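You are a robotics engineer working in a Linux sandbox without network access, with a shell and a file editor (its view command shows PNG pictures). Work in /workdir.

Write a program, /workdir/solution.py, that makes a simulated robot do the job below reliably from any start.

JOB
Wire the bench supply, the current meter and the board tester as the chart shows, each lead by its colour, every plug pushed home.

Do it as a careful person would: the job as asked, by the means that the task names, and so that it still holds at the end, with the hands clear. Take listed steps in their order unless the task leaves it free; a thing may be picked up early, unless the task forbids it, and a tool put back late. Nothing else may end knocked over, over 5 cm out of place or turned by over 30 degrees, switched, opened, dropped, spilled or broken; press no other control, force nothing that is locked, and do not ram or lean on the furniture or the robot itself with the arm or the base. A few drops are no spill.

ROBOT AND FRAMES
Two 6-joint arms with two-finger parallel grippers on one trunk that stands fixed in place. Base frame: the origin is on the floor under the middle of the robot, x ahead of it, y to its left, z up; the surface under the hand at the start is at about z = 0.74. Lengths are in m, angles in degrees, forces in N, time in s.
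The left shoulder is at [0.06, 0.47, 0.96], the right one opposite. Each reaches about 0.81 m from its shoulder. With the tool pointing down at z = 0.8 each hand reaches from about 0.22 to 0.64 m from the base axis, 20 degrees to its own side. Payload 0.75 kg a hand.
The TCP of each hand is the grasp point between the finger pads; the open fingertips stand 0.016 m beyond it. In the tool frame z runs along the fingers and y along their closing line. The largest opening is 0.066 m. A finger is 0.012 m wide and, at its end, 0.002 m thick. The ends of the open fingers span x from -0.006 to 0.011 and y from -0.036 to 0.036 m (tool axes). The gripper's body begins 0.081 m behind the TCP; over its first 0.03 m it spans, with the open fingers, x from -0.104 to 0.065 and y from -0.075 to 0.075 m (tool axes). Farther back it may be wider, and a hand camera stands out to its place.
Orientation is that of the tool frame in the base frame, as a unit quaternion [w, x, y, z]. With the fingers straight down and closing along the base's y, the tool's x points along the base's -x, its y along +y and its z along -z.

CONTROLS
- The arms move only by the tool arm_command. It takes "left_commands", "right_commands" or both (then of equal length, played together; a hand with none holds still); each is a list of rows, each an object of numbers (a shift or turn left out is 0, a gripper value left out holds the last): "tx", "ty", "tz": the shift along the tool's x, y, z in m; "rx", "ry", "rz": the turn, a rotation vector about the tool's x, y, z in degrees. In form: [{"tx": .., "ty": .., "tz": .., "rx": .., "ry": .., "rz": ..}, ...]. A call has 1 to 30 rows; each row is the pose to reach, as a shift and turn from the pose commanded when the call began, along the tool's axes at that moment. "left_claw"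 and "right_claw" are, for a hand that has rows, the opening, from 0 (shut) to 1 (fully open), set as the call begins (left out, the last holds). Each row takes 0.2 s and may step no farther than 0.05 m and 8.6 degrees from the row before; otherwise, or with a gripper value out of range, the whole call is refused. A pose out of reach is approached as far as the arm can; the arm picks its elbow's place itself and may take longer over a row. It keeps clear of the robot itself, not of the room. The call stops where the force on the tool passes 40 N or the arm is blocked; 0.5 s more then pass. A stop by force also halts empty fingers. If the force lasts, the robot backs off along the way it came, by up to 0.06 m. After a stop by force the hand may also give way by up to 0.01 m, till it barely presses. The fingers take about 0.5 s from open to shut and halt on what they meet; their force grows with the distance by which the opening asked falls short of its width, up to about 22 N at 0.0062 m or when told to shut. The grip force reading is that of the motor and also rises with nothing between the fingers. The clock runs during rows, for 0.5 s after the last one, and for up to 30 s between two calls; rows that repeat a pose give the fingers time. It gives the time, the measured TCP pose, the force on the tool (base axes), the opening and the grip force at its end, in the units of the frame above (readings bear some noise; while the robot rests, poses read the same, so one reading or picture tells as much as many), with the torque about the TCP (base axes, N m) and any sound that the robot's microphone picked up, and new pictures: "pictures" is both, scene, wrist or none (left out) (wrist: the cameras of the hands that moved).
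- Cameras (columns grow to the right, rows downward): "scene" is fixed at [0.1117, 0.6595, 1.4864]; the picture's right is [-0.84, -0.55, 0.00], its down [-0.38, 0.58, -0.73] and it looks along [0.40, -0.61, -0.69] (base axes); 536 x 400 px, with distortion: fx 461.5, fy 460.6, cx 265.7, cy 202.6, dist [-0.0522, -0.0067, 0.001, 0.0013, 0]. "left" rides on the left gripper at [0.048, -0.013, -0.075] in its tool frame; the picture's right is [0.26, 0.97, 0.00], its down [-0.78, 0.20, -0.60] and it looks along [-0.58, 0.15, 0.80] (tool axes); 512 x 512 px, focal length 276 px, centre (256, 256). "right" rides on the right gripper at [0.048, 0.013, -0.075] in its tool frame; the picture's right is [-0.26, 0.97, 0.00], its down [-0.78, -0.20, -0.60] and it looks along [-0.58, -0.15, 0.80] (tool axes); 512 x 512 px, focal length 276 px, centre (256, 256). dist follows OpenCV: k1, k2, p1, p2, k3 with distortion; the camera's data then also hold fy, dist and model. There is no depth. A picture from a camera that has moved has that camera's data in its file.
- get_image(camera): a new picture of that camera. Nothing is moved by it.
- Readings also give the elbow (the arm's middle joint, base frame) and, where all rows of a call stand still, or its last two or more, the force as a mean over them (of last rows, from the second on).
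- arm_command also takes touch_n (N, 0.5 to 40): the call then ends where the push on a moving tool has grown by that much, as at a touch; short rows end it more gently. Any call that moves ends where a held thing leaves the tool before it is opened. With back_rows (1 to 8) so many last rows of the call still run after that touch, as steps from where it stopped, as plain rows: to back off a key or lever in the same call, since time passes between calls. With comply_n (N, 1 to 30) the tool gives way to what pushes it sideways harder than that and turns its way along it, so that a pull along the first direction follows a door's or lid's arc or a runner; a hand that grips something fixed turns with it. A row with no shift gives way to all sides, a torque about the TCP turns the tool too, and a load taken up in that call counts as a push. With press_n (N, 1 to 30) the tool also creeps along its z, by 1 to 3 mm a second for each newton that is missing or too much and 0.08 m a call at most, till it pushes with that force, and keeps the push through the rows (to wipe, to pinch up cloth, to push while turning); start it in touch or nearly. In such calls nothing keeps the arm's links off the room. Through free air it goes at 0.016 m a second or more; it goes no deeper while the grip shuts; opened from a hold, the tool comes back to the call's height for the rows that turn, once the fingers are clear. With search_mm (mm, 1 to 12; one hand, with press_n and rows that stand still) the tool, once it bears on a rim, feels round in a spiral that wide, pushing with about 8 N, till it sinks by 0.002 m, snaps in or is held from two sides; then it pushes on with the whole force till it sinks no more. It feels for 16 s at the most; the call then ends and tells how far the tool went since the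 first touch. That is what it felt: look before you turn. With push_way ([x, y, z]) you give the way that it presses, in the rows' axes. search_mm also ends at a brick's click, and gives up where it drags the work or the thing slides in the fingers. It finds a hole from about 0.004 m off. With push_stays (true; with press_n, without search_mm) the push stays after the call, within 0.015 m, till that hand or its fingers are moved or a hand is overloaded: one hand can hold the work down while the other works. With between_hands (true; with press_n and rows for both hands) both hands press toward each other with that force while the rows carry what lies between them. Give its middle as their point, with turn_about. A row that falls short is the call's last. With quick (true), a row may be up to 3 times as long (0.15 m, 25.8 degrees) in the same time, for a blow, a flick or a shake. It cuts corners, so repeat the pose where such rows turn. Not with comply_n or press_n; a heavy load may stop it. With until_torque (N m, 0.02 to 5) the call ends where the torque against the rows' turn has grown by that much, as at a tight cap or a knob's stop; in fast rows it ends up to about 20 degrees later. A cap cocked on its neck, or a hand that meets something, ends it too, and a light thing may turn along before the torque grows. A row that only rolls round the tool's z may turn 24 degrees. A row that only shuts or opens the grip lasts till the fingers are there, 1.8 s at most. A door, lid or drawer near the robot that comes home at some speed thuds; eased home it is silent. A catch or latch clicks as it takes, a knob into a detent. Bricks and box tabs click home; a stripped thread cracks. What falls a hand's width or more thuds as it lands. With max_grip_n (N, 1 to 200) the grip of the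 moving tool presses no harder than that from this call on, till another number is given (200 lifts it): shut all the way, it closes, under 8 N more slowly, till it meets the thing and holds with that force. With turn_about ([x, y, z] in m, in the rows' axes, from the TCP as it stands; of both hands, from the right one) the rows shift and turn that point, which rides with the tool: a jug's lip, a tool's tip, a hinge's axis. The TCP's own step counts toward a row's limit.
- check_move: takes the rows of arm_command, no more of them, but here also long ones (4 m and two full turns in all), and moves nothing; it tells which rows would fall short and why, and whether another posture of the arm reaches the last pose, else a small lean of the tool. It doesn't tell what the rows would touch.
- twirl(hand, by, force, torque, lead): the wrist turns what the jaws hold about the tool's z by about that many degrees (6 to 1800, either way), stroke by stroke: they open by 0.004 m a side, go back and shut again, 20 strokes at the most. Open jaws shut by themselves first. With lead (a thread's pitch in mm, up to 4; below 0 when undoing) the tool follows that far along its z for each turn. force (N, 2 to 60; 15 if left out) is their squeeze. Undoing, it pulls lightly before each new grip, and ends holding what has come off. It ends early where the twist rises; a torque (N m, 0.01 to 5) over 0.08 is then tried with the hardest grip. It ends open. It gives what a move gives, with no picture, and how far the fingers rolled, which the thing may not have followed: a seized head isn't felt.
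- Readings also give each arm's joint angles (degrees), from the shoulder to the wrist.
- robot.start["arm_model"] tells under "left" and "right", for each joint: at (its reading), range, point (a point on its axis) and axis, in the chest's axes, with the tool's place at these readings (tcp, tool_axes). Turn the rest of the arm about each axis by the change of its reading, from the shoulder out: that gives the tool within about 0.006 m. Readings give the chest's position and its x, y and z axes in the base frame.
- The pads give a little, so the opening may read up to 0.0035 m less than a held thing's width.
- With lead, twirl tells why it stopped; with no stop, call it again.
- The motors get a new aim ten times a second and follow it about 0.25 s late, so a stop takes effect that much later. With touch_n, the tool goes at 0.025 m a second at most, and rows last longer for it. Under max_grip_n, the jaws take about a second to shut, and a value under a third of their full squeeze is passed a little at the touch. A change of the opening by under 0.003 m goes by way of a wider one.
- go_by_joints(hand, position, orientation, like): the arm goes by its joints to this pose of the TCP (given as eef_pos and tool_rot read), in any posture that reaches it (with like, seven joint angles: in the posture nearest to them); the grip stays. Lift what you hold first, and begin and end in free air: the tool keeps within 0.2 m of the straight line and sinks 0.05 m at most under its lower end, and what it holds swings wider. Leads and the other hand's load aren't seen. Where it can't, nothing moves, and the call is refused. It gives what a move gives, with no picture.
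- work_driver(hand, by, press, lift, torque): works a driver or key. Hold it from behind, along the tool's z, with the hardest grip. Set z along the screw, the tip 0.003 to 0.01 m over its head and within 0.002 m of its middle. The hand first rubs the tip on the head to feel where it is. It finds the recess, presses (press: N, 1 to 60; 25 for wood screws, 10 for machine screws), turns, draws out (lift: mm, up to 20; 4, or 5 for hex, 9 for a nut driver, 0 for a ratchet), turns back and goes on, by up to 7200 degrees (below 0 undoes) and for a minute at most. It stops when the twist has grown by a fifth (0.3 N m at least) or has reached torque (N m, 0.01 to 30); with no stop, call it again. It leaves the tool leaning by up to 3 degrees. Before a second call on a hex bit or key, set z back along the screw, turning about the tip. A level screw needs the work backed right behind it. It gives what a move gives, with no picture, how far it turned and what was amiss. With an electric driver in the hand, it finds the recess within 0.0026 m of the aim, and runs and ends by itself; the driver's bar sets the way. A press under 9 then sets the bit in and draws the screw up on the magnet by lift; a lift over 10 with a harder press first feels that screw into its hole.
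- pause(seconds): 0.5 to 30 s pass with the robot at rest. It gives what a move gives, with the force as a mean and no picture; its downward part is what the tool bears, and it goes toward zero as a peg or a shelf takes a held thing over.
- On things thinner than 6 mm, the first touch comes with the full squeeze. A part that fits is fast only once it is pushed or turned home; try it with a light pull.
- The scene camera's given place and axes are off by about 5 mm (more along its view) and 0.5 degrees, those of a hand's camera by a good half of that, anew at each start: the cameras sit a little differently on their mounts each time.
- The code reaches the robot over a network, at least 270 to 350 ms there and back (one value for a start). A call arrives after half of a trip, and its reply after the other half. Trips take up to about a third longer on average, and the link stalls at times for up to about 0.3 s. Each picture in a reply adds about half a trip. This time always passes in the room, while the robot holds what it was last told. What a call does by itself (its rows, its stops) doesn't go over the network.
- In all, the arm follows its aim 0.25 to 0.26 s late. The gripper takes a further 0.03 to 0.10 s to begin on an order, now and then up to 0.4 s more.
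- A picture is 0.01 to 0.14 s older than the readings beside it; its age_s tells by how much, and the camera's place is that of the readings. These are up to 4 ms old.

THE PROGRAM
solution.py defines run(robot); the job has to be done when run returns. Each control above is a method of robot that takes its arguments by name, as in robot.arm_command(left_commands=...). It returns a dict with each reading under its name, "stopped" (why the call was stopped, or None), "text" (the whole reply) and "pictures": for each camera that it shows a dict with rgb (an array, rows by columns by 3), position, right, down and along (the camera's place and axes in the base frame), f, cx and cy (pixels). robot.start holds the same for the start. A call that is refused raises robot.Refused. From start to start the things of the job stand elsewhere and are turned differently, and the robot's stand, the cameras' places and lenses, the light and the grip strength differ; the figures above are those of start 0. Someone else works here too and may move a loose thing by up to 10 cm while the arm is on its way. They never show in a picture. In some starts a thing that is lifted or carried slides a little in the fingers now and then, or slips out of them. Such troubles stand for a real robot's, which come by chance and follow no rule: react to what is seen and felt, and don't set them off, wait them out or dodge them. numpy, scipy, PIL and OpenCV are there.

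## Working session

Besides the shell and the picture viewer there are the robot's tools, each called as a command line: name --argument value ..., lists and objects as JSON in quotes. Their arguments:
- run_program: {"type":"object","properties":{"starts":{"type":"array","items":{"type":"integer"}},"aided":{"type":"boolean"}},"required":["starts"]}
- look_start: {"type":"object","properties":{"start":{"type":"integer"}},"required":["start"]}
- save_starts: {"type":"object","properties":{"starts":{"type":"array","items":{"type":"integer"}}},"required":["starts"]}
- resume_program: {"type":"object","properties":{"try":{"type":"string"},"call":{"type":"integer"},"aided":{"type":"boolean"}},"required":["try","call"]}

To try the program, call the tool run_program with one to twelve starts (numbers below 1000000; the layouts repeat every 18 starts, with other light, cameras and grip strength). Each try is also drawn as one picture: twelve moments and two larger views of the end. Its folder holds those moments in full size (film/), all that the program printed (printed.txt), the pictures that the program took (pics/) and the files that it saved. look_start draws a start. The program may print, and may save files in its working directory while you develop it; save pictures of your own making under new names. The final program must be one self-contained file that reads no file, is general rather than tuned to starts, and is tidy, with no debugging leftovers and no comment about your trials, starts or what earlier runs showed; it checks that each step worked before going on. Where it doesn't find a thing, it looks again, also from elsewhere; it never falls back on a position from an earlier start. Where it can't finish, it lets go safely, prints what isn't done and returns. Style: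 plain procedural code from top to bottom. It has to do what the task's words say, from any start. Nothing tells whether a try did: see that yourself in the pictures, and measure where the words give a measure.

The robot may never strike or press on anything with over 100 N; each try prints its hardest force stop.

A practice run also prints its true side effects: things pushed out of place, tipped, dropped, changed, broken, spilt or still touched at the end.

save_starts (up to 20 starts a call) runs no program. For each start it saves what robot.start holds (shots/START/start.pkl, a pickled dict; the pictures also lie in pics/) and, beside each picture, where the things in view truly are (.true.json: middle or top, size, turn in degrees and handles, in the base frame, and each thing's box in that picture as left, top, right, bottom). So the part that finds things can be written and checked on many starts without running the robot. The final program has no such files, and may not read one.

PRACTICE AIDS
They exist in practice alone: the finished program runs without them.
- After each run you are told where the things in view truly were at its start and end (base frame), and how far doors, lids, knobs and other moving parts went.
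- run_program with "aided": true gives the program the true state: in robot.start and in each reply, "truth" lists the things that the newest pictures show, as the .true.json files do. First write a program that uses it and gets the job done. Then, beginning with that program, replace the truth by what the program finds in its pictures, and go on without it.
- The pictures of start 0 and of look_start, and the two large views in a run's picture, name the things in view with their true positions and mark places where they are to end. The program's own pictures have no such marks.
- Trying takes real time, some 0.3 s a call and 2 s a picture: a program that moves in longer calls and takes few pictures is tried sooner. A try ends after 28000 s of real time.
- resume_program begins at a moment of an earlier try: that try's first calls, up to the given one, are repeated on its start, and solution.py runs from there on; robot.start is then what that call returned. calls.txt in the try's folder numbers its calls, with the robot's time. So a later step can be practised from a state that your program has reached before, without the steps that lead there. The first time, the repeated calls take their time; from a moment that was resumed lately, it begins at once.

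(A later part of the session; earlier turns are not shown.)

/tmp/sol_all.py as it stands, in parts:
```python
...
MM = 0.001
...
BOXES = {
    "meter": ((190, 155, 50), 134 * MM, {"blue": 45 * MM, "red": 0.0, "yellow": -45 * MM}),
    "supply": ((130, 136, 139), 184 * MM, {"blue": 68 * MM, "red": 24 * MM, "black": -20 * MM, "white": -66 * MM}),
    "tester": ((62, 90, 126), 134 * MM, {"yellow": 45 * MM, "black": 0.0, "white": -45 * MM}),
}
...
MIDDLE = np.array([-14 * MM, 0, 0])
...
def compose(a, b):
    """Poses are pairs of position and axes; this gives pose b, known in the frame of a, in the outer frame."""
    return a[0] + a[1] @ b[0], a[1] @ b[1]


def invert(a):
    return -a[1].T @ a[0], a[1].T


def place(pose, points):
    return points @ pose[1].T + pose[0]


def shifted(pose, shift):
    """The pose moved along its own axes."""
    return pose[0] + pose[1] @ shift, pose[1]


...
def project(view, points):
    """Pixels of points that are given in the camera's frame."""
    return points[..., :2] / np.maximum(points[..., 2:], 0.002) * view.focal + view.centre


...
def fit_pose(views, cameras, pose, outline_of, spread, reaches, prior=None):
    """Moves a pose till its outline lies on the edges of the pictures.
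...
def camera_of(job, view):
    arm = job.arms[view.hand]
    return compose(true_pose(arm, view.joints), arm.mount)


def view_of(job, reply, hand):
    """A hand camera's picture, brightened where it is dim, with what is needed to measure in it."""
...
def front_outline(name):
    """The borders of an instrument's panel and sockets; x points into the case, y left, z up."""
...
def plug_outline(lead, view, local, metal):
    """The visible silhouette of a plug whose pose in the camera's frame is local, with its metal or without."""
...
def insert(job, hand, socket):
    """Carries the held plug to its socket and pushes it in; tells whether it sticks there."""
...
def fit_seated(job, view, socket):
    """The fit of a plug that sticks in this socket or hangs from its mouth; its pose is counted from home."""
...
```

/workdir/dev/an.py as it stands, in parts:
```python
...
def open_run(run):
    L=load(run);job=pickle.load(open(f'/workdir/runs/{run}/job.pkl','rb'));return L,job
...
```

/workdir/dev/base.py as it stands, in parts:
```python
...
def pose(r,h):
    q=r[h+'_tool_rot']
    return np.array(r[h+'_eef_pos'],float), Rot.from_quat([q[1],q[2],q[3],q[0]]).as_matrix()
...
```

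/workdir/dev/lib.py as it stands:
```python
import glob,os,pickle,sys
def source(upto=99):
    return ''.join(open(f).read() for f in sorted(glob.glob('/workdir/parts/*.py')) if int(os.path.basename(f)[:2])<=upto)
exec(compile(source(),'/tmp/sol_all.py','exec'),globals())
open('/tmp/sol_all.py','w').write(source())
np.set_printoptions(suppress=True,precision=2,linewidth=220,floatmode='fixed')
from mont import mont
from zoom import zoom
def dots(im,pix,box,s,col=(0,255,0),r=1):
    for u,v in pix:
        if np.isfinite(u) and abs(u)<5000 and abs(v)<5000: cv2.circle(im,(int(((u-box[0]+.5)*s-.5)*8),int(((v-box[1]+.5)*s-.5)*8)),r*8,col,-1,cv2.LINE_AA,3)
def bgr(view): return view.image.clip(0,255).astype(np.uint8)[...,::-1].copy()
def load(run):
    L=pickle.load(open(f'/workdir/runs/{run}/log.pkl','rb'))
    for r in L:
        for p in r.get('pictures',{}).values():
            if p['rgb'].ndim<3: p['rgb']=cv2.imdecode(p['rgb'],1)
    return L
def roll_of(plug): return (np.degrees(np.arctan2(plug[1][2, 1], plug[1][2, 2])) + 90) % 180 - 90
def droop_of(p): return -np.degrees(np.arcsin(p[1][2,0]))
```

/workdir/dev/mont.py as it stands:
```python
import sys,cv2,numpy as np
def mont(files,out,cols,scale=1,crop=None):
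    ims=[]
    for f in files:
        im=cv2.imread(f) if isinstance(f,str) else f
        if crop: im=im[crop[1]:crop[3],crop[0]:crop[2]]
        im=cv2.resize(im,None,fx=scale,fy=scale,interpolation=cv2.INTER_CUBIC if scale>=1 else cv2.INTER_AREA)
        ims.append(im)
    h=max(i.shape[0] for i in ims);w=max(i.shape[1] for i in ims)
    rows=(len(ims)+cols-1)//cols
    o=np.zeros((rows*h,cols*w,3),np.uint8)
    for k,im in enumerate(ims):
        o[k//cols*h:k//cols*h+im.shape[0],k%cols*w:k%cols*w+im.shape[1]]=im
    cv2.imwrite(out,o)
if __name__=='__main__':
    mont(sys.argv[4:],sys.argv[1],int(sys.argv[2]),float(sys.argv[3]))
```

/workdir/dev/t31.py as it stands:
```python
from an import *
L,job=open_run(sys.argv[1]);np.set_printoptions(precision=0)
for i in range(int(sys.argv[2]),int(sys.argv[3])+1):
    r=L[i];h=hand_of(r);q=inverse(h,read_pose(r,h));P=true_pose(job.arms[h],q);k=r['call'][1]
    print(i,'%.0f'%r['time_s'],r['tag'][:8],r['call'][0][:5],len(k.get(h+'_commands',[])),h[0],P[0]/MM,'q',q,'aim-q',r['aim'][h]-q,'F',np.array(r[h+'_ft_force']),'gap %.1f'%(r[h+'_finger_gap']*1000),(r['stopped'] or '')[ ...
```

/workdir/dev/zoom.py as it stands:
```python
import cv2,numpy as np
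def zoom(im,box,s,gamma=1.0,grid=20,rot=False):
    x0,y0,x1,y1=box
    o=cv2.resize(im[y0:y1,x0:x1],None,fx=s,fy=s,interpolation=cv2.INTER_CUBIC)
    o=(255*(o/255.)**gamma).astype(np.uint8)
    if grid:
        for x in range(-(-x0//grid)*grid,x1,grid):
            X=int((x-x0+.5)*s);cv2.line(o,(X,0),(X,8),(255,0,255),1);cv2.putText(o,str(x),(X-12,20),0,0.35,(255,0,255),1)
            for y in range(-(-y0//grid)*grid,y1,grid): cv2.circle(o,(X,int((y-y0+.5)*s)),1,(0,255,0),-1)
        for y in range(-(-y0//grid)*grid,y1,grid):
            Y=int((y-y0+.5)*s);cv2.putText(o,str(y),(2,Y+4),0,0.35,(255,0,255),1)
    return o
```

```bash
cd /workdir; cat dev/pic.py; cat parts/60_plugs.py
```

```text
from an import *
L,job=open_run(sys.argv[1]);cols=int(sys.argv[2]);sc=float(sys.argv[3]);ims=[]
for i in map(int,sys.argv[4:]):
    for h,p in L[i].get('pictures',{}).items():
        im=(255*(p['rgb'][::-1,::-1,::-1]/255.)**.8).astype(np.uint8).copy();cv2.putText(im,f"{i} {L[i].get('tag')}",(4,20),0,.7,(0,255,0),2);ims.append(im)
mont(ims,'v/a.png',cols,sc)


# ---------------------------------------------------------------- seeing plugs

def plug_size(lead):
    """The length of the metal, and the body's width and height."""
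    metal, body, _ = PLUGS[lead]
    return metal[0][0] * MM, 2 * body[1][1] * MM, 2 * body[1][2] * MM


def plug_parts(lead):
    """Corner points of the metal, the body, the boot and a stub of cable."""
    end = PLUGS[lead][2][-1][0]
    return [np.array([(x, a * y, b * z) for x, w, h, cut in sections for y, z in ((w, h - cut), (w - cut, h))
                      for a in (-1, 1) for b in (-1, 1)]) * MM
            for sections in PLUGS[lead] + [[(end, 2, 2, 1), (end - 8, 2.5, 2.5, 1)]]]


def plug_outline(lead, view, local, metal):
    """The visible silhouette of a plug whose pose in the camera's frame is local, with its metal or without."""
    parts = plug_parts(lead)
    pixels = [project(view, place(local, part)).astype(np.float32) for part in parts]
    hulls = [cv2.convexHull(p, returnPoints=False)[:, 0] for p in pixels]
    spacing = max(0.7 * MM, 1.5 * local[0][2] / view.focal)
    from_behind = invert(local)[0][0] < 0
    rows = []
    for index in (0, 1, 2) if metal else (1, 2):
        corners = parts[index][hulls[index]]
        outline = np.vstack([segment(a, b, spacing, TINT[lead] if index else (0, 0, 0))
                             for a, b in zip(corners, np.roll(corners, -1, axis=0))
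                             if np.linalg.norm(b - a) > 0.3 * spacing] or [np.zeros((0, 9))])
        for other in {0, 1, 2, 3} - {index, 0 if from_behind else None}:
            if (index, other) != (0, 1) or from_behind:
                border = pixels[other][hulls[other]]
                side = np.roll(border, -1, axis=0) - border
                offset = project(view, place(local, outline[:, :3]))[:, None] - border
                inward = (side[:, 0] * offset[..., 1] - side[:, 1] * offset[..., 0]) / np.hypot(*side.T)
                outline = outline[inward.min(axis=1) < -1]
        rows.append(outline)
    return np.vstack(rows)


def fit_plug(lead, view, camera, prior, spread, starts, metal=False, pivot=MIDDLE, fine_starts=()):
    """The best fit of a plug's outline from several starts: shifts along it in mm and tilts about the pivot.

    Fine starts are shifted upward instead, and look for near edges only, which keeps parallel ones apart.
    """
    def outline_of(_, local):
        return plug_outline(lead, view, shifted(local, -pivot), metal) - np.r_[pivot, np.zeros(6)]

    prior = shifted(prior, pivot)
    scale = view.focal / np.linalg.norm(prior[0] - camera[0]) * MM
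    trials = [([along * MM, 0, 0], tilt, (2 + 2 * scale, 2 + scale, 3, 2, 2)) for along, tilt in starts]
    trials += [([0, 0, rise * MM], tilt, (3, 2, 2)) for rise, tilt in fine_starts]
    fits = [fit_pose([view], [camera], compose(prior, (shift, about_y(tilt))), outline_of, spread, reaches, prior)
            for shift, tilt, reaches in trials]
    most = max(fit.count for fit in fits)
    best = max(fits, key=lambda fit: fit.share * min(fit.count, 0.8 * most))
    best.pose = shifted(best.pose, -pivot)
    return best


def top_view(job, view):
    """The picture laid flat on the table at 1 mm a cell, relative to the table's own colour.

    Gives it with the cells that show the table or what lies on it, and the place of cell (0, 0).
    What lies about is noted in the job's map of clutter.
    """
    camera = camera_of(job, view)
    free = (view.clear > 3).astype(np.uint8)
    for corners in obstacles(job)[1:]:
        local = place(invert(camera), corners)
        if local[:, 2].max() > 0.01:
            fill_hull(free, project(view, local), 0)
    first = int(np.clip((camera[0][1] - AREA_CORNER[1]) / MM - 400, 0, AREA_CELLS[1] - 800))
    origin = AREA_CORNER + (0, first * MM)
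    x, y = np.meshgrid(origin[0] + np.arange(AREA_CELLS[0]) * MM, origin[1] + np.arange(800) * MM, indexing="ij")
    points = np.dstack([x, y, np.full_like(x, job.table + 5.5 * MM)])
    local = place(invert(camera), points)
    pixels = project(view, local)
    distance = np.linalg.norm(local, axis=2)
    valid = (sample(free, pixels) > 0) & (camera[0][2] - job.table > 0.4 * distance) & (distance < 0.45)
    image = sample(view.image, pixels) + 4
    if valid.sum() < 500:
        return image, valid & False, origin
    light = image[valid].min(axis=1)
    image /= np.median(image[valid][light >= np.percentile(light, 60)], axis=0)
    clutter = 1 - likeness("table", image, valid) + likeness("white", image, valid)
    job.clutter[:, first:first + 800][valid] = clutter[valid]
    return image, valid, origin


def likeness(lead, image, valid):
    """How much each cell of a top view looks like this lead, or like the bare table, from 0 to 1.

    The white lead has the table's colour: for it, this marks the thin shadow along its edges.
    """
    red, green, blue = np.moveaxis(image, 2, 0)
    most, least = image.max(axis=2), image.min(axis=2)
    value = np.minimum((least - 0.35) / 0.1, (least / most - 0.7) / 0.1)
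    if lead == "red":
        value = ((red - np.maximum(green, blue)) / most - 0.25) / 0.2
    elif lead == "yellow":
        value = ((np.minimum(red, green) - blue) / most - 0.3) / 0.2
    elif lead == "blue":
        value = ((blue - red) / most - 0.25) / 0.2
    elif lead == "black":
        value = np.minimum((0.58 - most) / 0.15, (0.2 - most + least) / 0.08)
    elif lead == "white":
        green = cv2.GaussianBlur(green, (0, 0), 0.7)
        dip = cv2.morphologyEx(green, cv2.MORPH_BLACKHAT, cv2.getStructuringElement(cv2.MORPH_ELLIPSE, (7, 7)))
        plain = cv2.erode(np.uint8(valid & (least > 0.2) & (least > 0.73 * most)), np.ones((5, 5)))
        value = (dip / green - 0.008) / 0.025 * plain
    return np.where(valid, np.clip(value, 0, 1), 0).astype(np.float32)


def shape_tests(lead, image, valid):
    """The cells that may be a plug's middle, and tests: a map, probes in the plug's frame and the mean needed."""
    paint, table = likeness(lead, image, valid), likeness("table", image, valid)
    body = [(x, y) for x in (-23, -18, -13, -8, -4) for y in (-4, 0, 4)]
    # Unlike the edge of some larger thing, a plug has the bare table on both sides.
    bare = np.clip((image.min(axis=2) - 0.65) / 0.15, 0, 1) if lead in ("black", "white") else table
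    bare = cv2.dilate(cv2.blur(np.where(valid, bare, 0.3), (5, 5)), np.ones((11, 11)))
    flanks = [(0.7 + 0.3 * bare, [(x, y) for x in (-28, -20, -12)], 1) for y in (-20, 20)]
    if lead == "white":
        rim = cv2.dilate(paint, np.ones((3, 3)))
        middles = (cv2.blur(table - paint, (9, 9)) > 0.75) & (cv2.blur(paint, (35, 35)) > 0.1)
        return middles, [(table - paint, body, 0.95), (rim, [(x, y) for x in (-23, -14, -5) for y in (-10, 10)], 0.9),
                         (rim, [(x, y) for x in (-35, -41, -47) for y in (-4, 4)], 0.8),
                         (cv2.dilate(rim, np.ones((7, 7))), [(5, -6), (6, 0), (5, 6)], 1),
                         (1 - paint, [(18, -4), (18, 4), (-40, -12), (-40, 12), (-14, -19), (-14, 19)], 0.9), *flanks]
    paint = cv2.blur(paint, (2, 2), anchor=(0, 0))
    return cv2.blur(paint, (7, 7)) > 0.75, [
        (paint, body, 1), (paint, [(-31, 0), (-35, 0), (-39, 0), (-43, 0)], 0.7),
        (1 - paint, [(7, -4), (7, 4), (9, 0), (13, 0)], 0.9),
        (1 - paint, [(x, y) for x in (-22, -14, -6) for y in (-13, 13)] + [(-37, -8), (-37, 8)], 0.9),
        (np.where(valid, table, 0.6), [(x, y) for x in (-40, -25, -10, 5) for y in (-19, 19)], 0.7), *flanks]


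def plug_guesses(job, lead, image, valid, origin):
    """Rough poses at which a top view shows something with the colour and shape of this lead's plug."""
    middles, tests = shape_tests(lead, image, valid)
    seeds = np.argwhere(middles[::2, ::2]) * 2
    yaws = np.arange(0, 360, 7.5)
    turns = np.array([about_z(yaw)[:2, :2] for yaw in yaws])
    score = np.ones((len(seeds), len(yaws)))
    for values, probes, needed in tests:
        offsets = np.round(np.einsum("yij,pj->ypi", turns, np.add(probes, (14, 0)))).astype(int) + 60
        cells = seeds[:, None, None] + offsets
        mean = np.pad(values, 60)[cells[..., 0], cells[..., 1]].mean(axis=2)
        score *= np.minimum(mean / needed, 0.9 + 0.1 * mean)
        seeds, score = seeds[score.max(axis=1) > 0.5], score[score.max(axis=1) > 0.5]
    guesses = []
    while len(seeds) and score.max() > 0.5 and len(guesses) < 7:
        seed, yaw = np.unravel_index(score.argmax(), score.shape)
        position = np.r_[origin + seeds[seed] * MM, job.table + plug_size(lead)[2] / 2]
        guesses.append((float(score.max()), shifted((position, about_z(yaws[yaw])), -MIDDLE)))
        alike = np.cos(np.radians(yaws - yaws[yaw])) > 0
        score[np.outer(np.linalg.norm(seeds - seeds[seed], axis=1) < 16, alike)] = 0
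    return guesses


def apart(a, b):
    """The distance between the middles of two plugs."""
    return np.linalg.norm(place(a, MIDDLE) - place(b, MIDDLE))


def on_edge(plug):
    """Whether a plug stands on its narrow side, as only the flat one can."""
    return bool(abs(plug[1][2, 1]) > 0.87)


def leans_alike(a, b):
    """Whether two plugs are rolled and tilted much the same, whatever their headings."""
    return bool(a[1][2] @ b[1][2] > np.cos(np.radians(12)))


def level(job, lead, plug, roll=0, droop=0):
    """A pose on the table with this plug's place and heading; it lies flat unless a roll or a droop is given."""
    pose = shifted((place(plug, MIDDLE), about_z(heading(plug[1])) @ about_y(droop) @ turn([roll, 0, 0])), -MIDDLE)
    return raised(pose, job.table - lowest(pose, plug_parts(lead)))


def shading(view, camera, pose):
    """Up to 1 where a white plug at this pose has an even top, a boot of that shade, and metal of another one."""
    def shade(points, rise):
        return sample(view.image, project(view, place(invert(camera), place(pose, np.array(points) * MM) + rise * UP)))

    top = [(x, 0, y / 2) if on_edge(pose) else (x, y, 0) for x in range(-23, -3, 2) for y in range(-4, 5, 2)]
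    body = shade(top, plug_size("white")[1 if on_edge(pose) else 2] / 2).mean(axis=1) + 1
    dark, usual, light = np.percentile(body, (10, 50, 90))
    boot, metal = (np.median(np.abs(np.log((shade([(x, y, 0) for x in span for y in (-1, 0, 1)], 2.5 * MM).mean(axis=1)
                                            + 1) / usual))) for span in (range(-36, -30), range(4, 9)))
    return float(np.clip(1.15 - 1.5 * (1 - dark / light), 0.7, 1) * np.clip(1 + 0.8 * (metal - boot), 0.7, 1))


def lying_fits(job, view, lead, guess, thorough):
    """Pairs of fit and pose for a plug on the table near a guessed pose.

    A stiff cable can hold a plug rolled or nose down; with thorough, that is tried where no flat pose fits well.
    """
    camera, usb = camera_of(job, view), lead == "white"
    starts = [(0, 0, 0)] + usb * [(0, 0, -1.5), (0, 0, 1.5), (90, 0, 0)]
    starts += thorough * [(roll, droop, 0) for roll in [0] + usb * [-35, 35, -65, 65] for droop in (3, 16)]
    fits = []
    for roll, droop, aside in starts:
        prior = level(job, lead, shifted(guess, (0, aside * MM, 0)), roll, droop)
        fit = fit_plug(lead, view, camera, prior, (4, 4, 1, 6 if usb else 1, 5, 8) if droop else (4, 4, 1, 1, 2, 8),
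                       ((0, 0), (-4, 0), (4, 0)), usb)
        if fit.count > 25 and (fit.share > 0.8 or not droop):
            fits.append((fit, fit.pose if droop else level(job, lead, fit.pose, roll)))
            if fit.share > 0.92 and not roll:
                break
    return fits


def find_plugs(job, view, lead, flat=None, expected=None):
    """The plugs of this lead that the picture shows lying on the table, the surest first."""
    guesses, found = plug_guesses(job, lead, *(flat or top_view(job, view))), []
    if expected:
        guesses += [(0.8, expected)] + (lead == "white") * [(0.8, compose(expected, (2 * MIDDLE, about_z(180))))]
    for score, guess in guesses:
        for fit, pose in lying_fits(job, view, lead, guess, bool(expected and apart(guess, expected) < 0.04)):
            sureness = fit.share * score * (shading(view, camera_of(job, view), fit.pose) if lead == "white" else 1)
            sureness -= 0 if leans_alike(pose, expected or guess) else 0.08
            found += [SimpleNamespace(pose=pose, sureness=sureness)] if sureness > 0.48 else []
    return distinct(found)


def cable_beside(job, view, lead, plug):
    """Whether a cable runs along a plug: beside a lone plug the table only gets lighter, out of its shadow."""
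    _, width, height = plug_size(lead)
    lines = np.array([[(x * MM, side * (width / 2 + y * MM), 2 * MM - height / 2) for y in np.arange(2, 10, 0.5)]
                      for side in (-1, 1) for x in range(-19, -4)])
    pixels = project(view, place(compose(invert(camera_of(job, view)), level(job, lead, plug)), lines))
    shade = np.log(sample(view.image, pixels) + 8)
    dips = (np.maximum.accumulate(shade, axis=1) - shade).max(axis=(1, 2))
    dips *= sample(view.clear, pixels).min(axis=1) > 1
    return np.median(dips.reshape(2, -1), axis=1).max() > (0.45 if lead == "white" else 0.13)


def distinct(plugs):
    """The surest sighting of each plug, the surest first."""
    found = []
    for plug in sorted(plugs, key=lambda plug: -plug.sureness):
        if all(apart(plug.pose, other.pose) > 0.02 for other in found):
            found.append(plug)
    return found
```

```bash
cd /workdir; cat dev/an.py; cat > dev/t91.py <<'EOF'
"""t91.py RUN lead box call...: overlay of the seated fit"""
from an import *
import pickle
L,job=open_run(sys.argv[1]);socket=(sys.argv[2],sys.argv[3]);ims=[]
for i in map(int,sys.argv[4:]):
    st=pickle.loads(L[i]['state']); job.arms,job.boxes,job.table=st.arms,st.boxes,st.table
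    for h in L[i]['pictures']:
        view=view_of(job,L[i],h); fit=fit_seated(job,view,socket)
        print(i,h,(fit.pose[0]/MM).round(1),fit.count,round(fit.share,2))
        cam=camera_of(job,view);lead,name=socket
        outline=front_outline(name)
        front = fit_pose([view], [cam], job.boxes[name], lambda *_: outline, (0.7, 0.7, 0.4, 0.1, 0.1, 0.2), (3, 2, 2))
        print('  front shift',(compose(invert(job.boxes[name]),front.pose)[0]/MM).round(2),front.count,front.share)
        home = shifted(front.pose, [0, BOXES[name][2][lead], 0])
        S=6
        im=cv2.resize((255*(L[i]['pictures'][h]['rgb'][:,:,::-1]/255.)**.8).astype(np.uint8),None,fx=S,fy=S,interpolation=cv2.INTER_CUBIC)
        raw=im.copy()
        loc=compose(invert(cam),compose(home,fit.pose))
        for p in project(view,place(loc,plug_outline(lead,view,loc,False)[:,:3])): cv2.circle(im,tuple(((p+.5)*S).astype(int)),2,(0,0,255),-1)
        for p in project(view,place(compose(invert(cam),front.pose),outline[:,:3])): cv2.circle(im,tuple(((p+.5)*S).astype(int)),2,(0,255,0),-1)
        c=((project(view,place(loc,MIDDLE[None]))[0])*S).astype(int)
        for a in (raw,im):
            a=np.pad(a,((400,400),(400,400),(0,0)));ims.append(a[c[1]+50:c[1]+750,c[0]+50:c[0]+750][::-1,::-1].copy())
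mont(ims,'v/a.png',2,1)
EOF
python3 dev/t91.py 025_start225 white tester 474
```

```text
import sys; sys.path.insert(0,'/workdir/dev')
from lib import *
def open_run(run):
    L=load(run);job=pickle.load(open(f'/workdir/runs/{run}/job.pkl','rb'));return L,job
def hand_of(r):
    k=r['call'][1]
    return k.get('hand') or ('left' if 'left_commands' in k else 'right')
def segments(L):
    out=[]
    for i,r in enumerate(L[1:],1):
        if not out or out[-1][0]!=r['tag']: out.append([r['tag'],i,i])
        out[-1][2]=i
    return out
def trace(L,job,a,b):
    for i in range(a,b+1):
        r=L[i];h=hand_of(r);arm=job.arms[h];q=inverse(h,read_pose(r,h));P=true_pose(arm,q)
        if i==a:
            sock=min(((l,n) for n in BOXES for l in BOXES[n][2]),key=lambda s:np.linalg.norm(socket_pose(job,*s)[0]-P[0]));print(sock,h,q.round());S=socket_pose(job,*sock);R0=P[1]
        print(i,S[1].T@(P[0]-S[0])/MM,'rot',R0@turn_between(R0,P[1]),'lead',r['aim'][h]-q,'F',np.array(r[h+'_ft_force']).round(),'gap %.1f'%(r[h+'_finger_gap']*1000),r['stopped'] or '')
if __name__=='__main__':
    L,job=open_run(sys.argv[1])
    if len(sys.argv)==2:
        print(' '.join(f'{t}:{a}-{b}' for t,a,b in segments(L)))
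        T={}
        for t,a,b in segments(L):
            k=T.setdefault(t.split(' ')[0],[0,0,0]);k[0]+=b-a+1;k[1]+=round(L[b]['time_s']-L[a-1]['time_s']);k[2]+=sum(len(L[i].get('pictures',{})) for i in range(a,b+1))
        print(T)
    else:
        np.set_printoptions(precision=1)
        for a,b in zip(sys.argv[2::2],sys.argv[3::2]): trace(L,job,int(a),int(b))Traceback (most recent call last):
  File "/workdir/dev/t91.py", line 6, in <module>
    st=pickle.loads(L[i]['state']); job.arms,job.boxes,job.table=st.arms,st.boxes,st.table
                    ~~~~^^^^^^^^^
KeyError: 'state'
```

```bash
cd /workdir; python3 dev/t31.py 025_start225 472 492; cat dev/lib.py | head -40
```

```text
472 1144 plug_in arm_c 4 l [477. 251. 800.] q [ 34.  28. 107. -29.  28.  54.] aim-q [ 0. -1. -0. -1. -1.  1.] F [ 0. -1. -2.] gap 21.9  
473 1146 plug_in arm_c 6 l [472. 253. 844.] q [ 34.  22. 107. -25.  35.  49.] aim-q [ 0. -1. -1. -0. -0.  0.] F [-0.  0. -6.] gap 21.9  
474 1150 inspect arm_c 13 l [280. 380. 984.] q [ 24. -21. 126.  -3.  75.  22.] aim-q [-0. -1.  1.  0. -1. -0.] F [ 6. -4. -0.] gap 21.9  
475 1153 inspect arm_c 12 r [ 470. -276.  846.] q [ 24.  21. 105.   5.  40. -19.] aim-q [ 0. -0. -1.  0. -0. -0.] F [-7. -3.  2.] gap 39.8  
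476 1159 grip_sea arm_c 22 r [ 468. -271.  825.] q [ 33.  21. 116. -45.  24.  72.] aim-q [ 0. -2. -0.  1. -0. -1.] F [ 7.  4. -4.] gap 24.1  
477 1161 grip_sea arm_c 7 r [ 474. -269.  792.] q [ 33.  27. 115. -54.  20.  81.] aim-q [-0. -0. -1.  0.  0. -0.] F [-5. -2.  4.] gap 24.1  
478 1163 close_on arm_c 4 r [ 474. -269.  792.] q [ 33.  27. 115. -53.  20.  81.] aim-q [ 0. -0. -0. -1.  0.  1.] F [-8. -5.  5.] gap 14.9  
479 1164 push arm_c 2 r [ 474. -268.  792.] q [ 33.  27. 115. -52.  21.  79.] aim-q [-0. -0. -1. -0. -0.  0.] F [-14.  -7.   8.] gap 14.9  
480 1165 push arm_c 2 r [ 475. -268.  792.] q [ 33.  27. 115. -52.  21.  79.] aim-q [-1. -0. -1. -1. -0.  0.] F [-14.  -6.   7.] gap 14.9  
481 1166 push arm_c 2 r [ 475. -268.  791.] q [ 33.  27. 114. -51.  21.  79.] aim-q [-1. -0. -1. -1. -0.  0.] F [-18.  -6.   7.] gap 14.9  
482 1168 push arm_c 2 r [ 475. -268.  791.] q [ 33.  27. 114. -51.  21.  78.] aim-q [-2. -0. -1. -2. -0.  1.] F [-19.  -3.   7.] gap 14.9  
483 1169 push arm_c 2 r [ 475. -268.  791.] q [ 33.  27. 114. -51.  21.  78.] aim-q [-2. -1. -2. -2. -1.  1.] F [-25.  -7.   8.] gap 14.9  
484 1170 push arm_c 2 r [ 476. -268.  791.] q [ 33.  27. 114. -51.  21.  79.] aim-q [-3. -1. -2. -1. -1.  0.] F [-25.  -4.   8.] gap 14.9  
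485 1172 push arm_c 2 r [ 476. -268.  790.] q [ 33.  27. 114. -51.  21.  79.] aim-q [-3. -1. -2. -1. -0.  0.] F [-28.  -5.   6.] gap 15.0  
486 1173 push arm_c 2 r [ 476. -268.  790.] q [ 33.  27. 114. -52.  21.  79.] aim-q [-3. -1. -2. -1. -1. -0.] F [-28.  -4.   7.] gap 14.9  
487 1174 push arm_c 2 r [ 476. -268.  790.] q [ 33.  27. 114. -52.  21.  79.] aim-q [-3. -1. -2. -1. -1. -0.] F [-30.  -5.   5.] gap 14.9  
488 1176 push arm_c 5 r [ 476. -268.  790.] q [ 33.  27. 114. -53.  21.  80.] aim-q [-0. -1. -0.  1. -0. -1.] F [-2.  0.  4.] gap 14.9  
489 1178 make_fas arm_c 4 r [ 475. -268.  790.] q [ 33.  27. 114. -52.  21.  79.] aim-q [-0. -1. -0. -0. -0.  0.] F [ 0. -1.  0.] gap 25.8  
490 1180 make_fas arm_c 5 r [ 470. -270.  828.] q [ 33.  21. 115. -41.  25.  68.] aim-q [ 0. -2. -0. -0.  0.  0.] F [ 5.  3. -6.] gap 25.8  
491 1185 inspect arm_c 21 r [ 472. -274.  846.] q [ 24.  22. 105.   5.  40. -19.] aim-q [-0. -1. -1.  0.  0. -0.] F [-7. -3.  0.] gap 39.6  
492 1191 grip_sea arm_c 22 r [ 467. -271.  824.] q [ 33.  21. 116. -43.  23.  70.] aim-q [ 0. -2.  0. -1.  0.  0.] F [ 7.  3. -4.] gap 23.8  
import glob,os,pickle,sys
def source(upto=99):
    return ''.join(open(f).read() for f in sorted(glob.glob('/workdir/parts/*.py')) if int(os.path.basename(f)[:2])<=upto)
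exec(compile(source(),'/tmp/sol_all.py','exec'),globals())
open('/tmp/sol_all.py','w').write(source())
np.set_printoptions(suppress=True,precision=2,linewidth=220,floatmode='fixed')
from mont import mont
from zoom import zoom
def dots(im,pix,box,s,col=(0,255,0),r=1):
    for u,v in pix:
        if np.isfinite(u) and abs(u)<5000 and abs(v)<5000: cv2.circle(im,(int(((u-box[0]+.5)*s-.5)*8),int(((v-box[1]+.5)*s-.5)*8)),r*8,col,-1,cv2.LINE_AA,3)
def bgr(view): return view.image.clip(0,255).astype(np.uint8)[...,::-1].copy()
def load(run):
    L=pickle.load(open(f'/workdir/runs/{run}/log.pkl','rb'))
    for r in L:
        for p in r.get('pictures',{}).values():
            if p['rgb'].ndim<3: p['rgb']=cv2.imdecode(p['rgb'],1)
    return L
def roll_of(plug): return (np.degrees(np.arctan2(plug[1][2, 1], plug[1][2, 2])) + 90) % 180 - 90
def droop_of(p): return -np.degrees(np.arcsin(p[1][2,0]))
```

```bash
cd /workdir; python3 dev/t91.py 025_start225 white tester 475
```

```text
475 right [-1.40  0.30  0.00] 138 0.81
  front shift [ 0.61  0.22 -0.03] 57 0.8070175438596491
```

View /workdir/v/a.png

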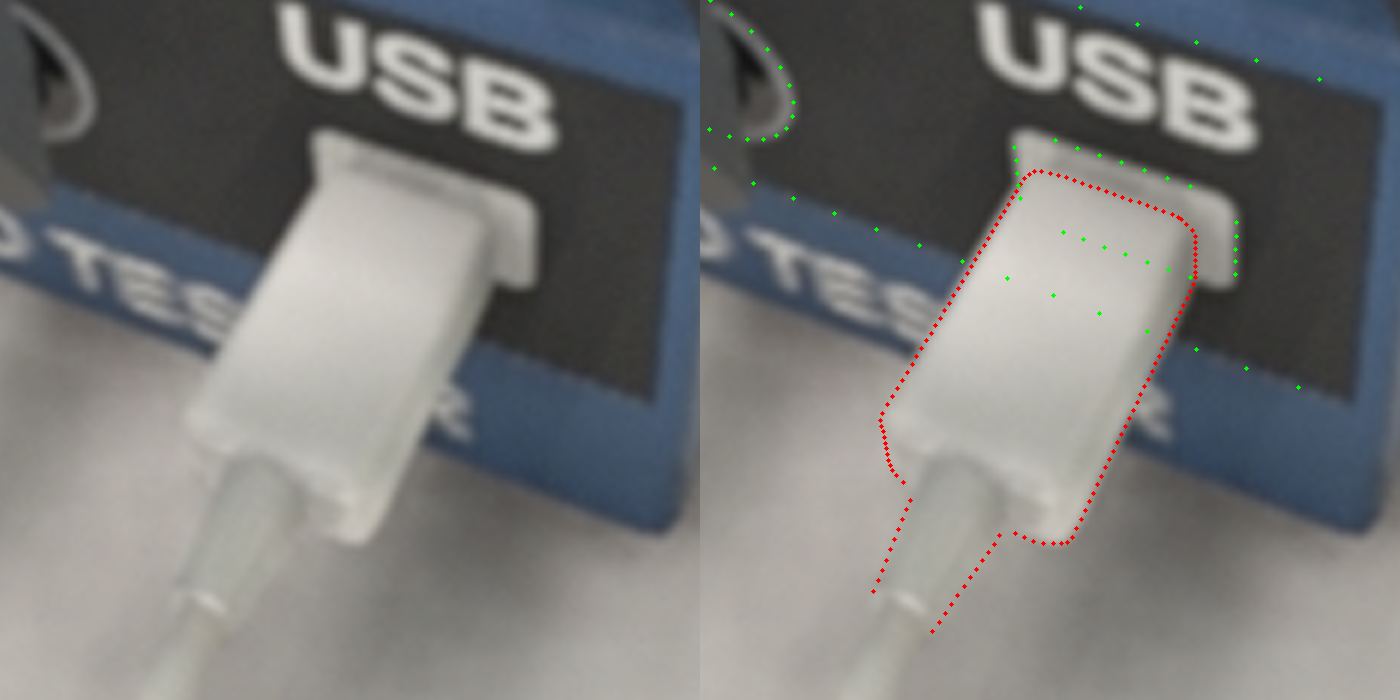

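```bash
cd /workdir; python3 dev/ev.py 025_start181; python3 dev/ev.py 025_start181 405 600 | cut -c1-140
```

```text
bla,red,whi,blu,yel | 30 ~white LPDS | 53 ~red LPDL-SLPDS | 96 black-supp LPIp* | 131 black-test LLPIp* | 166 red-supply LPIp* | 202 red-meter LLPIp* | 243 white-supp LPIp* | 274 white-test LLPIp* | 309 blue-suppl LHFLPDLPIp* | 349 blue-meter LPIp* | 381 yellow-met LHFLFLPDLLPIp* | 436 yellow-tes L-SLPIpvGp*vG<pop>p*v | 512 ?white-test v-<blocked><arr><arr><blocked><blocked><arr> | 524 ?black-test v-<arr><arr><arr><arr><arr><arr> | 539 ?white-supp v-<arr><arr><arr><arr><arr><arr> | 551 ?black-supp v-<stop><stop><stop><arr><arr><arr> | 563 ?red-supply v-<stop><stop><blocked><stop><stop> | 576 ?yellow-met vGpv | 597 black-supp S | 618 black-test S | 639 black-supp SL-S | 704 red-supply S | 725 red-supply S | 767 white-supp S | 788 white-test S | 809 white-supp S | 835 ?white-test vGpv | 854 ?black-test vGpv | 872 ?white-supp vGpv | 889 ?black-supp vGpv | 909 ?red-supply vGpv | 927 ?blue-suppl vGpv | 
408       close_on  -> True  gap 11.0 off [-1.7  0.6  0.9]
410   insert  -> True
412     measure_held  -> True 65/0.95 [0.1 0.3 0.3] [ 0.4 -3.5  0.6]
413     measure_held  -> True 63/0.94 [-0.2 -0.   0.2] [ 0.2 -0.1 -0.1]
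413     push  -> 17.9
431       ! snap
436 plug_in yellow-tester
436   take yellow-tester -> right p30 r6 direct
436     direct_grip  -> right p20 r0 direct
436     look_again (250.7,-347.6 h-110) -> None 125/0.00 124/0.00 118/0.00
439     survey [yellow] -> [(array([[[0.01877633, 0.01870781, 0.01913876],
440     direct_grip  -> right p30 r6 direct
440     look_again (288.5,-254.4 h-149) -> (287.3,-254.2 h-149) 121/0.27 119/0.28 117/0.24 119/1.00
442     cable_beside  -> False
442     pick_up  -> True 135/1.00
447       close_on  -> True  gap 10.9 off [-0.3 -2.2  0.5]
449   insert  -> True
452     measure_held  -> True 70/0.88 [ 1.2 -0.1  0.1] [-0.9 -3.1  0.5]
453     measure_held  -> True 68/0.91 [-0.1 -0.  -0.2] [ 0.1  1.  -0.3]
453     push  -> 16.4
476     measure_held  -> True 62/0.89 [-1.4  0.2  0.2] [ 0.8  3.2 -0.3]
479   make_fast yellow-tester -> False
479     inspect yellow-tester -> (-2.9,-0.1,-0.0 h0 t1 r-11) 124/0.76
480     grip_seated  -> True
486       close_on  -> True  gap 10.9 off [-3.5  0.1  0.7]
487     push  -> 16.1
493       ! snap
498     inspect yellow-tester -> (-2.2,0.0,-0.1 h-0 r15) 125/0.86
499     grip_seated  -> True
505       close_on  -> True  gap 12.4 off [-2.9  2.3 -1.4]
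505         ! pop
506     push  -> 14.0
506       ! snap
511     inspect yellow-tester -> (-0.6,0.3,0.0 h-1 r14) 125/0.62
512 plug_in yellow-meter
512 survey [black red white blue yellow] -> []  [] [] [] [] []
512 make_fast white-tester -> False
512   inspect white-tester
512     !  stopped in row 6 (right hand): the arm was blocked; the commanded pose is now the measured one
515     ! arrived failed (468.8,-318.9,844.8 h-180 t-20) at (453.0,-266.2,846.0 h-175 t-20)
517     ! arrived failed (472.0,-310.0,844.8 h140 t-20) at (454.6,-256.4,846.1 h148 t-19)
518     !  stopped in row 25 (right hand): the arm was blocked; the commanded pose is now the measured one
520     !  stopped in row 12 (right hand): the arm was blocked; the commanded pose is now the measured one
524     ! arrived failed (453.5,-318.9,839.2 h-180 t-35) at (438.5,-264.6,843.8 h-174 t-36)
524 make_fast black-tester -> False
524   inspect black-tester
526     ! arrived failed (475.9,-279.2,845.7 h-140 t-15) at (462.7,-248.2,847.2 h-138 t-16)
528     ! arrived failed (468.6,-273.9,844.8 h-180 t-20) at (460.8,-251.8,844.0 h-178 t-20)
530     ! arrived failed (471.8,-265.1,844.8 h140 t-20) at (462.0,-241.8,844.9 h144 t-19)
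532     ! arrived failed (467.8,-286.1,843.4 h-140 t-25) at (454.0,-252.0,843.1 h-138 t-25)
534     ! arrived failed (470.4,-294.7,841.5 h-120 t-30) at (453.8,-250.4,845.5 h-117 t-31)
537     ! arrived failed (453.3,-273.9,839.2 h-180 t-35) at (446.1,-252.6,839.3 h-177 t-35)
537 make_fast yellow-tester -> True
537   inspect yellow-tester -> (-0.5,0.1,0.0 h0 r15) 123/0.69
539 make_fast white-supply -> False
539   inspect white-supply
540     ! arrived failed (475.4,-130.2,845.7 h-140 t-15) at (484.9,-162.6,833.9 h-141 t-12)
542     ! arrived failed (468.0,-124.9,844.8 h-180 t-20) at (485.1,-163.5,838.7 h178 t-19)
544     ! arrived failed (471.2,-116.1,844.8 h140 t-20) at (481.5,-154.9,829.9 h137 t-20)
546     ! arrived failed (467.2,-137.0,843.4 h-140 t-25) at (474.4,-159.4,828.0 h-141 t-22)
548     ! arrived failed (469.8,-145.7,841.5 h-120 t-30) at (474.1,-161.0,831.2 h-120 t-28)
551     ! arrived failed (452.7,-124.9,839.2 h-180 t-35) at (469.7,-159.1,829.5 h178 t-34)
551 make_fast black-supply -> False
551   inspect black-supply
552     !  stopped in row 18 (right hand): the force on the tool passed its limit at 40 N (the readings are from after the stop); the comman
554     !  stopped in row 9 (right hand): the force on the tool passed its limit at 40 N (the readings are from after the stop); the command
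556     !  stopped in row 6 (right hand): the force on the tool passed its limit at 40 N (the readings are from after the stop); the command
559     ! arrived failed (467.1,-91.0,843.4 h-140 t-25) at (486.0,-145.1,808.0 h-141 t-19)
561     ! arrived failed (469.6,-99.7,841.5 h-120 t-30) at (486.2,-150.7,818.9 h-124 t-25)
563     ! arrived failed (452.5,-78.9,839.2 h-180 t-35) at (482.4,-146.2,817.1 h176 t-32 r6)
563 make_fast red-supply -> False
563   inspect red-supply
564     !  stopped in row 10 (right hand): the force on the tool passed its limit at 40 N (the readings are from after the stop); the comman
566     !  stopped in row 4 (right hand): the force on the tool passed its limit at 43 N (the readings are from after the stop); the command
568     !  stopped in row 11 (right hand): the arm was blocked (hand on something outside); the commanded pose is now the measured one
570     !  stopped in row 11 (right hand): the force on the tool passed its limit at 47 N (the readings are from after the stop); the comman
572     !  stopped in row 15 (right hand): the force on the tool passed its limit at 40 N (the readings are from after the stop); the comman
573 make_fast blue-supply -> True
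573   inspect blue-supply -> (-0.9,-0.3,-0.0 h1 t-1) 120/0.80
576 make_fast yellow-meter -> False
576   inspect yellow-meter -> (-1.8,0.1,-0.1 h-1) 117/0.88
577   grip_seated  -> True
581     close_on  -> True  gap 11.0 off [-2.2 -0.8 -0.4]
582   push  -> 16.2
594   inspect yellow-meter -> (-0.1,-0.0,-0.0 h-0) 118/0.78
595 make_fast red-meter -> True
595   inspect red-meter -> (-0.1,-0.4,0.1 h-1 r-14) 119/0.77
596 make_fast blue-meter -> True
596   inspect blue-meter -> (0.0,-0.2,0.0 h0) 119/0.72
597 clear_apron yellow
597 clear_apron blue
597 clear_apron white
597 clear_apron red
597 plug_in black-supply
597   take black-supply
597     survey [black] -> [(array([[[0.01861141, 0.01894551, 0.01976109],
```

```bash
cd /workdir; python3 - <<'EOF'
import sys; sys.path.insert(0,'dev')
from an import *
L,job=open_run('025_start181')
print([i for i in range(436,600) if L[i].get('pictures')])
EOF
python3 dev/pic.py 025_start181 3 0.9 440 451 452 476 479 498 511 513 537
```

```text
[438, 439, 441, 445, 451, 452, 476, 479, 498, 511, 512, 514, 516, 520, 523, 525, 527, 529, 531, 533, 536, 538, 539, 541, 543, 545, 547, 550, 552, 554, 556, 558, 560, 562, 564, 566, 568, 570, 572, 575, 576, 594, 595, 596, 597, 598]
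```

View /workdir/v/a.png

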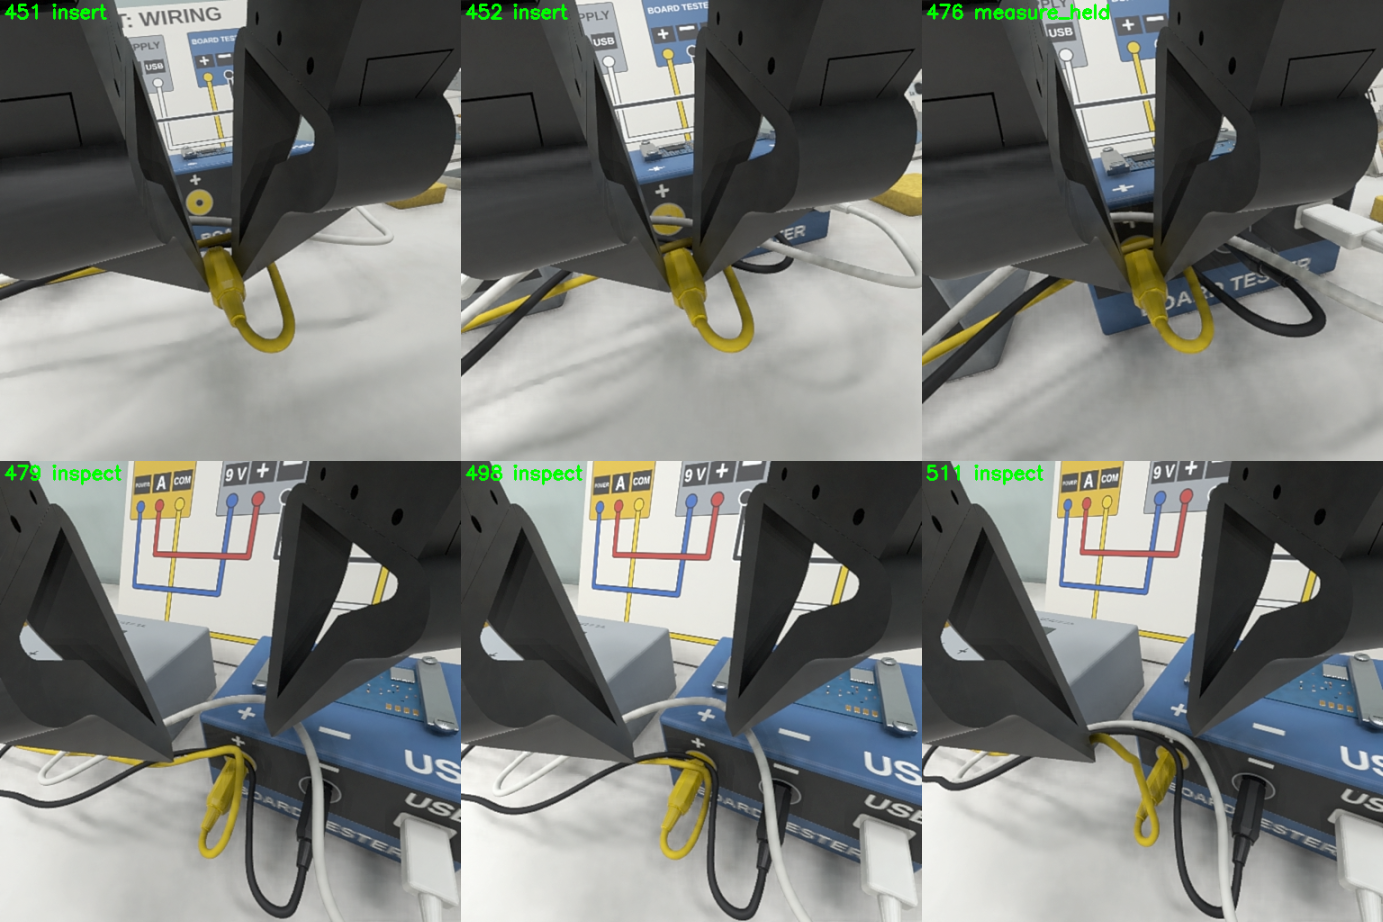

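```bash
cd /workdir; python3 dev/t31.py 025_start181 446 453; cat > dev/t92.py <<'EOF'
"""heading sweep of each carry (pick_up -> insert / put_down)"""
import glob,re,collections
import numpy as np
for f in sorted(glob.glob('runs/02[1-5]_*/events.txt')):
    last=None;sock=None
    for l in open(f):
        m=re.match(r'(\d+) +take (\w+-\w+)',l)
        if m: sock=m[2]
        m=re.match(r'(\d+) +look_again \(.*?\) -> \(([-\d.]+),([-\d.]+),[-\d.]+ h([-\d]+)',l)
        if m: last=(float(m[2]),float(m[3]),int(m[4]))
        m=re.match(r'(\d+) +(insert|put_down) +-> (.*)',l)
        if m and last and abs(last[2])>115:
            print(f.split('/')[1],m[1],sock,last,m[2],m[3][:40].strip()); last=None
EOF
python3 dev/t92.py
```

```text
446 1074 pick_up arm_c 8 r [ 299. -244.  760.] q [  42.   38.  101.    2.   74. -164.] aim-q [-0.  0. -1. -0. -0.  0.] F [-7. -5.  9.] gap 19.2  
447 1076 close_on arm_c 4 r [ 299. -243.  759.] q [  42.   38.  101.    2.   74. -164.] aim-q [-0.  0. -1. -0. -0.  0.] F [-7. -6. 10.] gap 10.9  
448 1078 pick_up arm_c 7 r [ 312. -232.  808.] q [  42.   34.   96.    2.   82. -163.] aim-q [ 0. -2. -0. -0. -0.  0.] F [-0. -1. -5.] gap 10.9  
449 1085 insert arm_c 30 r [ 354. -228.  818.] q [ 50.  23. 111. -26.  55. -31.] aim-q [  -7.    9.  -15.   28.   27. -132.] F [ 6.  7. -4.] gap 10.8  
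450 1092 insert arm_c 30 r [ 388. -223.  817.] q [ 46.  18. 124. -53.  28.  96.] aim-q [-1. -1.  0. -0. -0.  0.] F [ 4.  7. -3.] gap 10.8  
451 1093 insert arm_c 5 r [ 388. -227.  798.] q [ 46.  21. 125. -59.  27. 102.] aim-q [-1. -0.  0. -1. -0.  1.] F [0. 4. 2.] gap 10.8  
452 1096 insert arm_c 8 r [ 438. -226.  797.] q [ 39.  25. 115. -42.  26.  80.] aim-q [-1. -0. -1.  0.  0. -1.] F [-6. -5.  3.] gap 10.8  
453 1098 push arm_c 2 r [ 447. -227.  797.] q [ 39.  26. 114. -43.  26.  80.] aim-q [-1. -0. -1.  0.  0. -0.] F [-6. -4.  3.] gap 10.8  
021_start55 406 yellow-meter (356.9, 113.2, 117) put_down None  [(325.9,96.0,745.9 h85 t0)]
021_start57 415 yellow-tester (350.8, -195.6, -127) insert True
021_start68 434 yellow-meter (309.0, 262.8, 127) insert True
021_start68 467 yellow-tester (223.4, -210.3, -127) insert True
021_start71 260 white-supply (282.7, 125.3, 118) put_down None  [(383.7,82.3,744.6 h30 t0)]
021_start71 308 white-tester (317.2, -207.6, -133) put_down None  [(397.7,-195.5,744.6 h-60 t0)]
021_start71 505 blue-supply (294.1, 33.6, -125) insert True
021_start71 536 blue-meter (300.1, 394.6, 131) insert True
022_start81 168 black-supply (329.7, 123.2, 135) insert True
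022_start81 293 black-tester (324.1, -124.5, -163) insert True
022_start87 396 blue-supply (214.5, -24.3, -124) insert False
022_start89 320 white-tester (298.0, -180.1, -134) put_down None  [(383.2,-172.2,744.5 h-30 t0)]
022_start89 770 blue-supply (284.7, 34.7, -129) insert True
022_start89 800 blue-meter (300.3, 391.8, 133) insert True
023_start107 516 blue-supply (281.9, 37.6, -133) insert True
023_start107 544 blue-meter (293.0, 408.8, 141) insert True
023_start117 191 black-supply (316.5, 136.8, 138) insert True
023_start117 227 black-tester (348.8, -180.4, -125) put_down None  [(380.1,-224.9,746.1 h0 t0)]
023_start117 250 black-tester (311.0, -178.7, 148) insert False
023_start125 262 white-supply (348.3, 105.3, 166) insert True
023_start125 497 blue-supply (293.2, 33.7, -126) insert True
023_start125 528 blue-meter (301.8, 393.1, 130) insert True
023_start143 268 white-supply (282.6, 130.2, 120) put_down None  [(282.6,130.2,744.6 h120 t0)]
023_start143 338 white-tester (319.4, -223.5, -138) put_down None  [(397.1,-155.0,744.6 h-60 t0)]
023_start143 556 blue-supply (295.8, 34.8, -124) insert True
023_start143 585 blue-meter (300.6, 396.6, 125) insert True
023_start161 516 blue-supply (302.5, 30.1, -122) insert True
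023_start161 544 blue-meter (299.4, 395.7, 125) insert True
023_start81 170 black-supply (324.8, 119.4, 138) insert True
023_start81 207 black-tester (260.1, -180.2, -136) put_down None  [(260.1,-180.2,746.4 h-136 t0)]
023_start81 222 black-tester (253.0, -180.6, -160) put_down None  [(253.0,-180.6,746.4 h-160 t0)]
023_start81 237 black-tester (252.5, -179.4, -163) insert False
023_start89 287 white-tester (321.3, -172.6, -119) insert True
023_start89 490 blue-supply (305.2, 29.5, -120) insert True
023_start89 520 blue-meter (298.7, 397.7, 127) insert True
024_start171 187 black-supply (308.9, 130.2, 145) insert False
024_start171 242 black-tester (341.4, -171.2, -125) insert True
024_start179 649 blue-supply (280.8, 33.5, -134) insert True
024_start179 681 blue-meter (307.5, 377.6, 133) insert False
024_start189 148 black-supply (328.3, 122.9, 136) insert True
024_start189 253 black-tester (264.2, -174.8, -137) insert False
024_start189 272 black-tester (247.5, -182.4, 164) insert False
024_start189 292 black-tester (256.6, -183.3, 137) insert False
024_start189 312 black-tester (263.7, -181.3, 126) insert False
024_start189 1770 black-tester (337.3, -211.7, -167) put_down None  [(340.8,-196.5,746.5 h-168 t0)]
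024_start189 1992 black-tester (353.6, -196.6, 152) insert False
024_start197 466 blue-supply (281.4, 39.0, -135) insert True
024_start197 493 blue-meter (304.4, 385.0, 141) insert True
024_start215 430 blue-supply (281.7, 40.3, -135) insert True
024_start215 461 blue-meter (306.3, 386.7, 135) insert True
024_start233 473 blue-supply (285.4, 42.6, -133) insert True
024_start233 501 blue-meter (301.2, 389.1, 140) insert True
024_start251 530 blue-supply (283.5, 40.2, -133) insert True
024_start251 559 blue-meter (304.4, 389.6, 136) insert True
025_start165 363 yellow-tester (354.7, -193.6, -125) insert True
025_start165 401 blue-supply (377.0, 38.3, -119) insert True
025_start165 430 blue-meter (313.8, 367.8, 123) insert True
025_start179 538 blue-supply (283.7, 37.1, -134) insert True
025_start179 570 blue-meter (304.2, 386.2, 131) insert True
025_start181 395 yellow-meter (355.9, 112.8, 116) put_down None  [(324.6,111.0,745.7 h0 t0)]
025_start181 449 yellow-tester (287.3, -254.2, -149) insert True
025_start183 467 yellow-tester (349.0, -194.5, -129) insert True
025_start269 471 blue-supply (282.8, 38.9, -135) insert True
025_start269 501 blue-meter (306.8, 384.2, 139) insert True
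```

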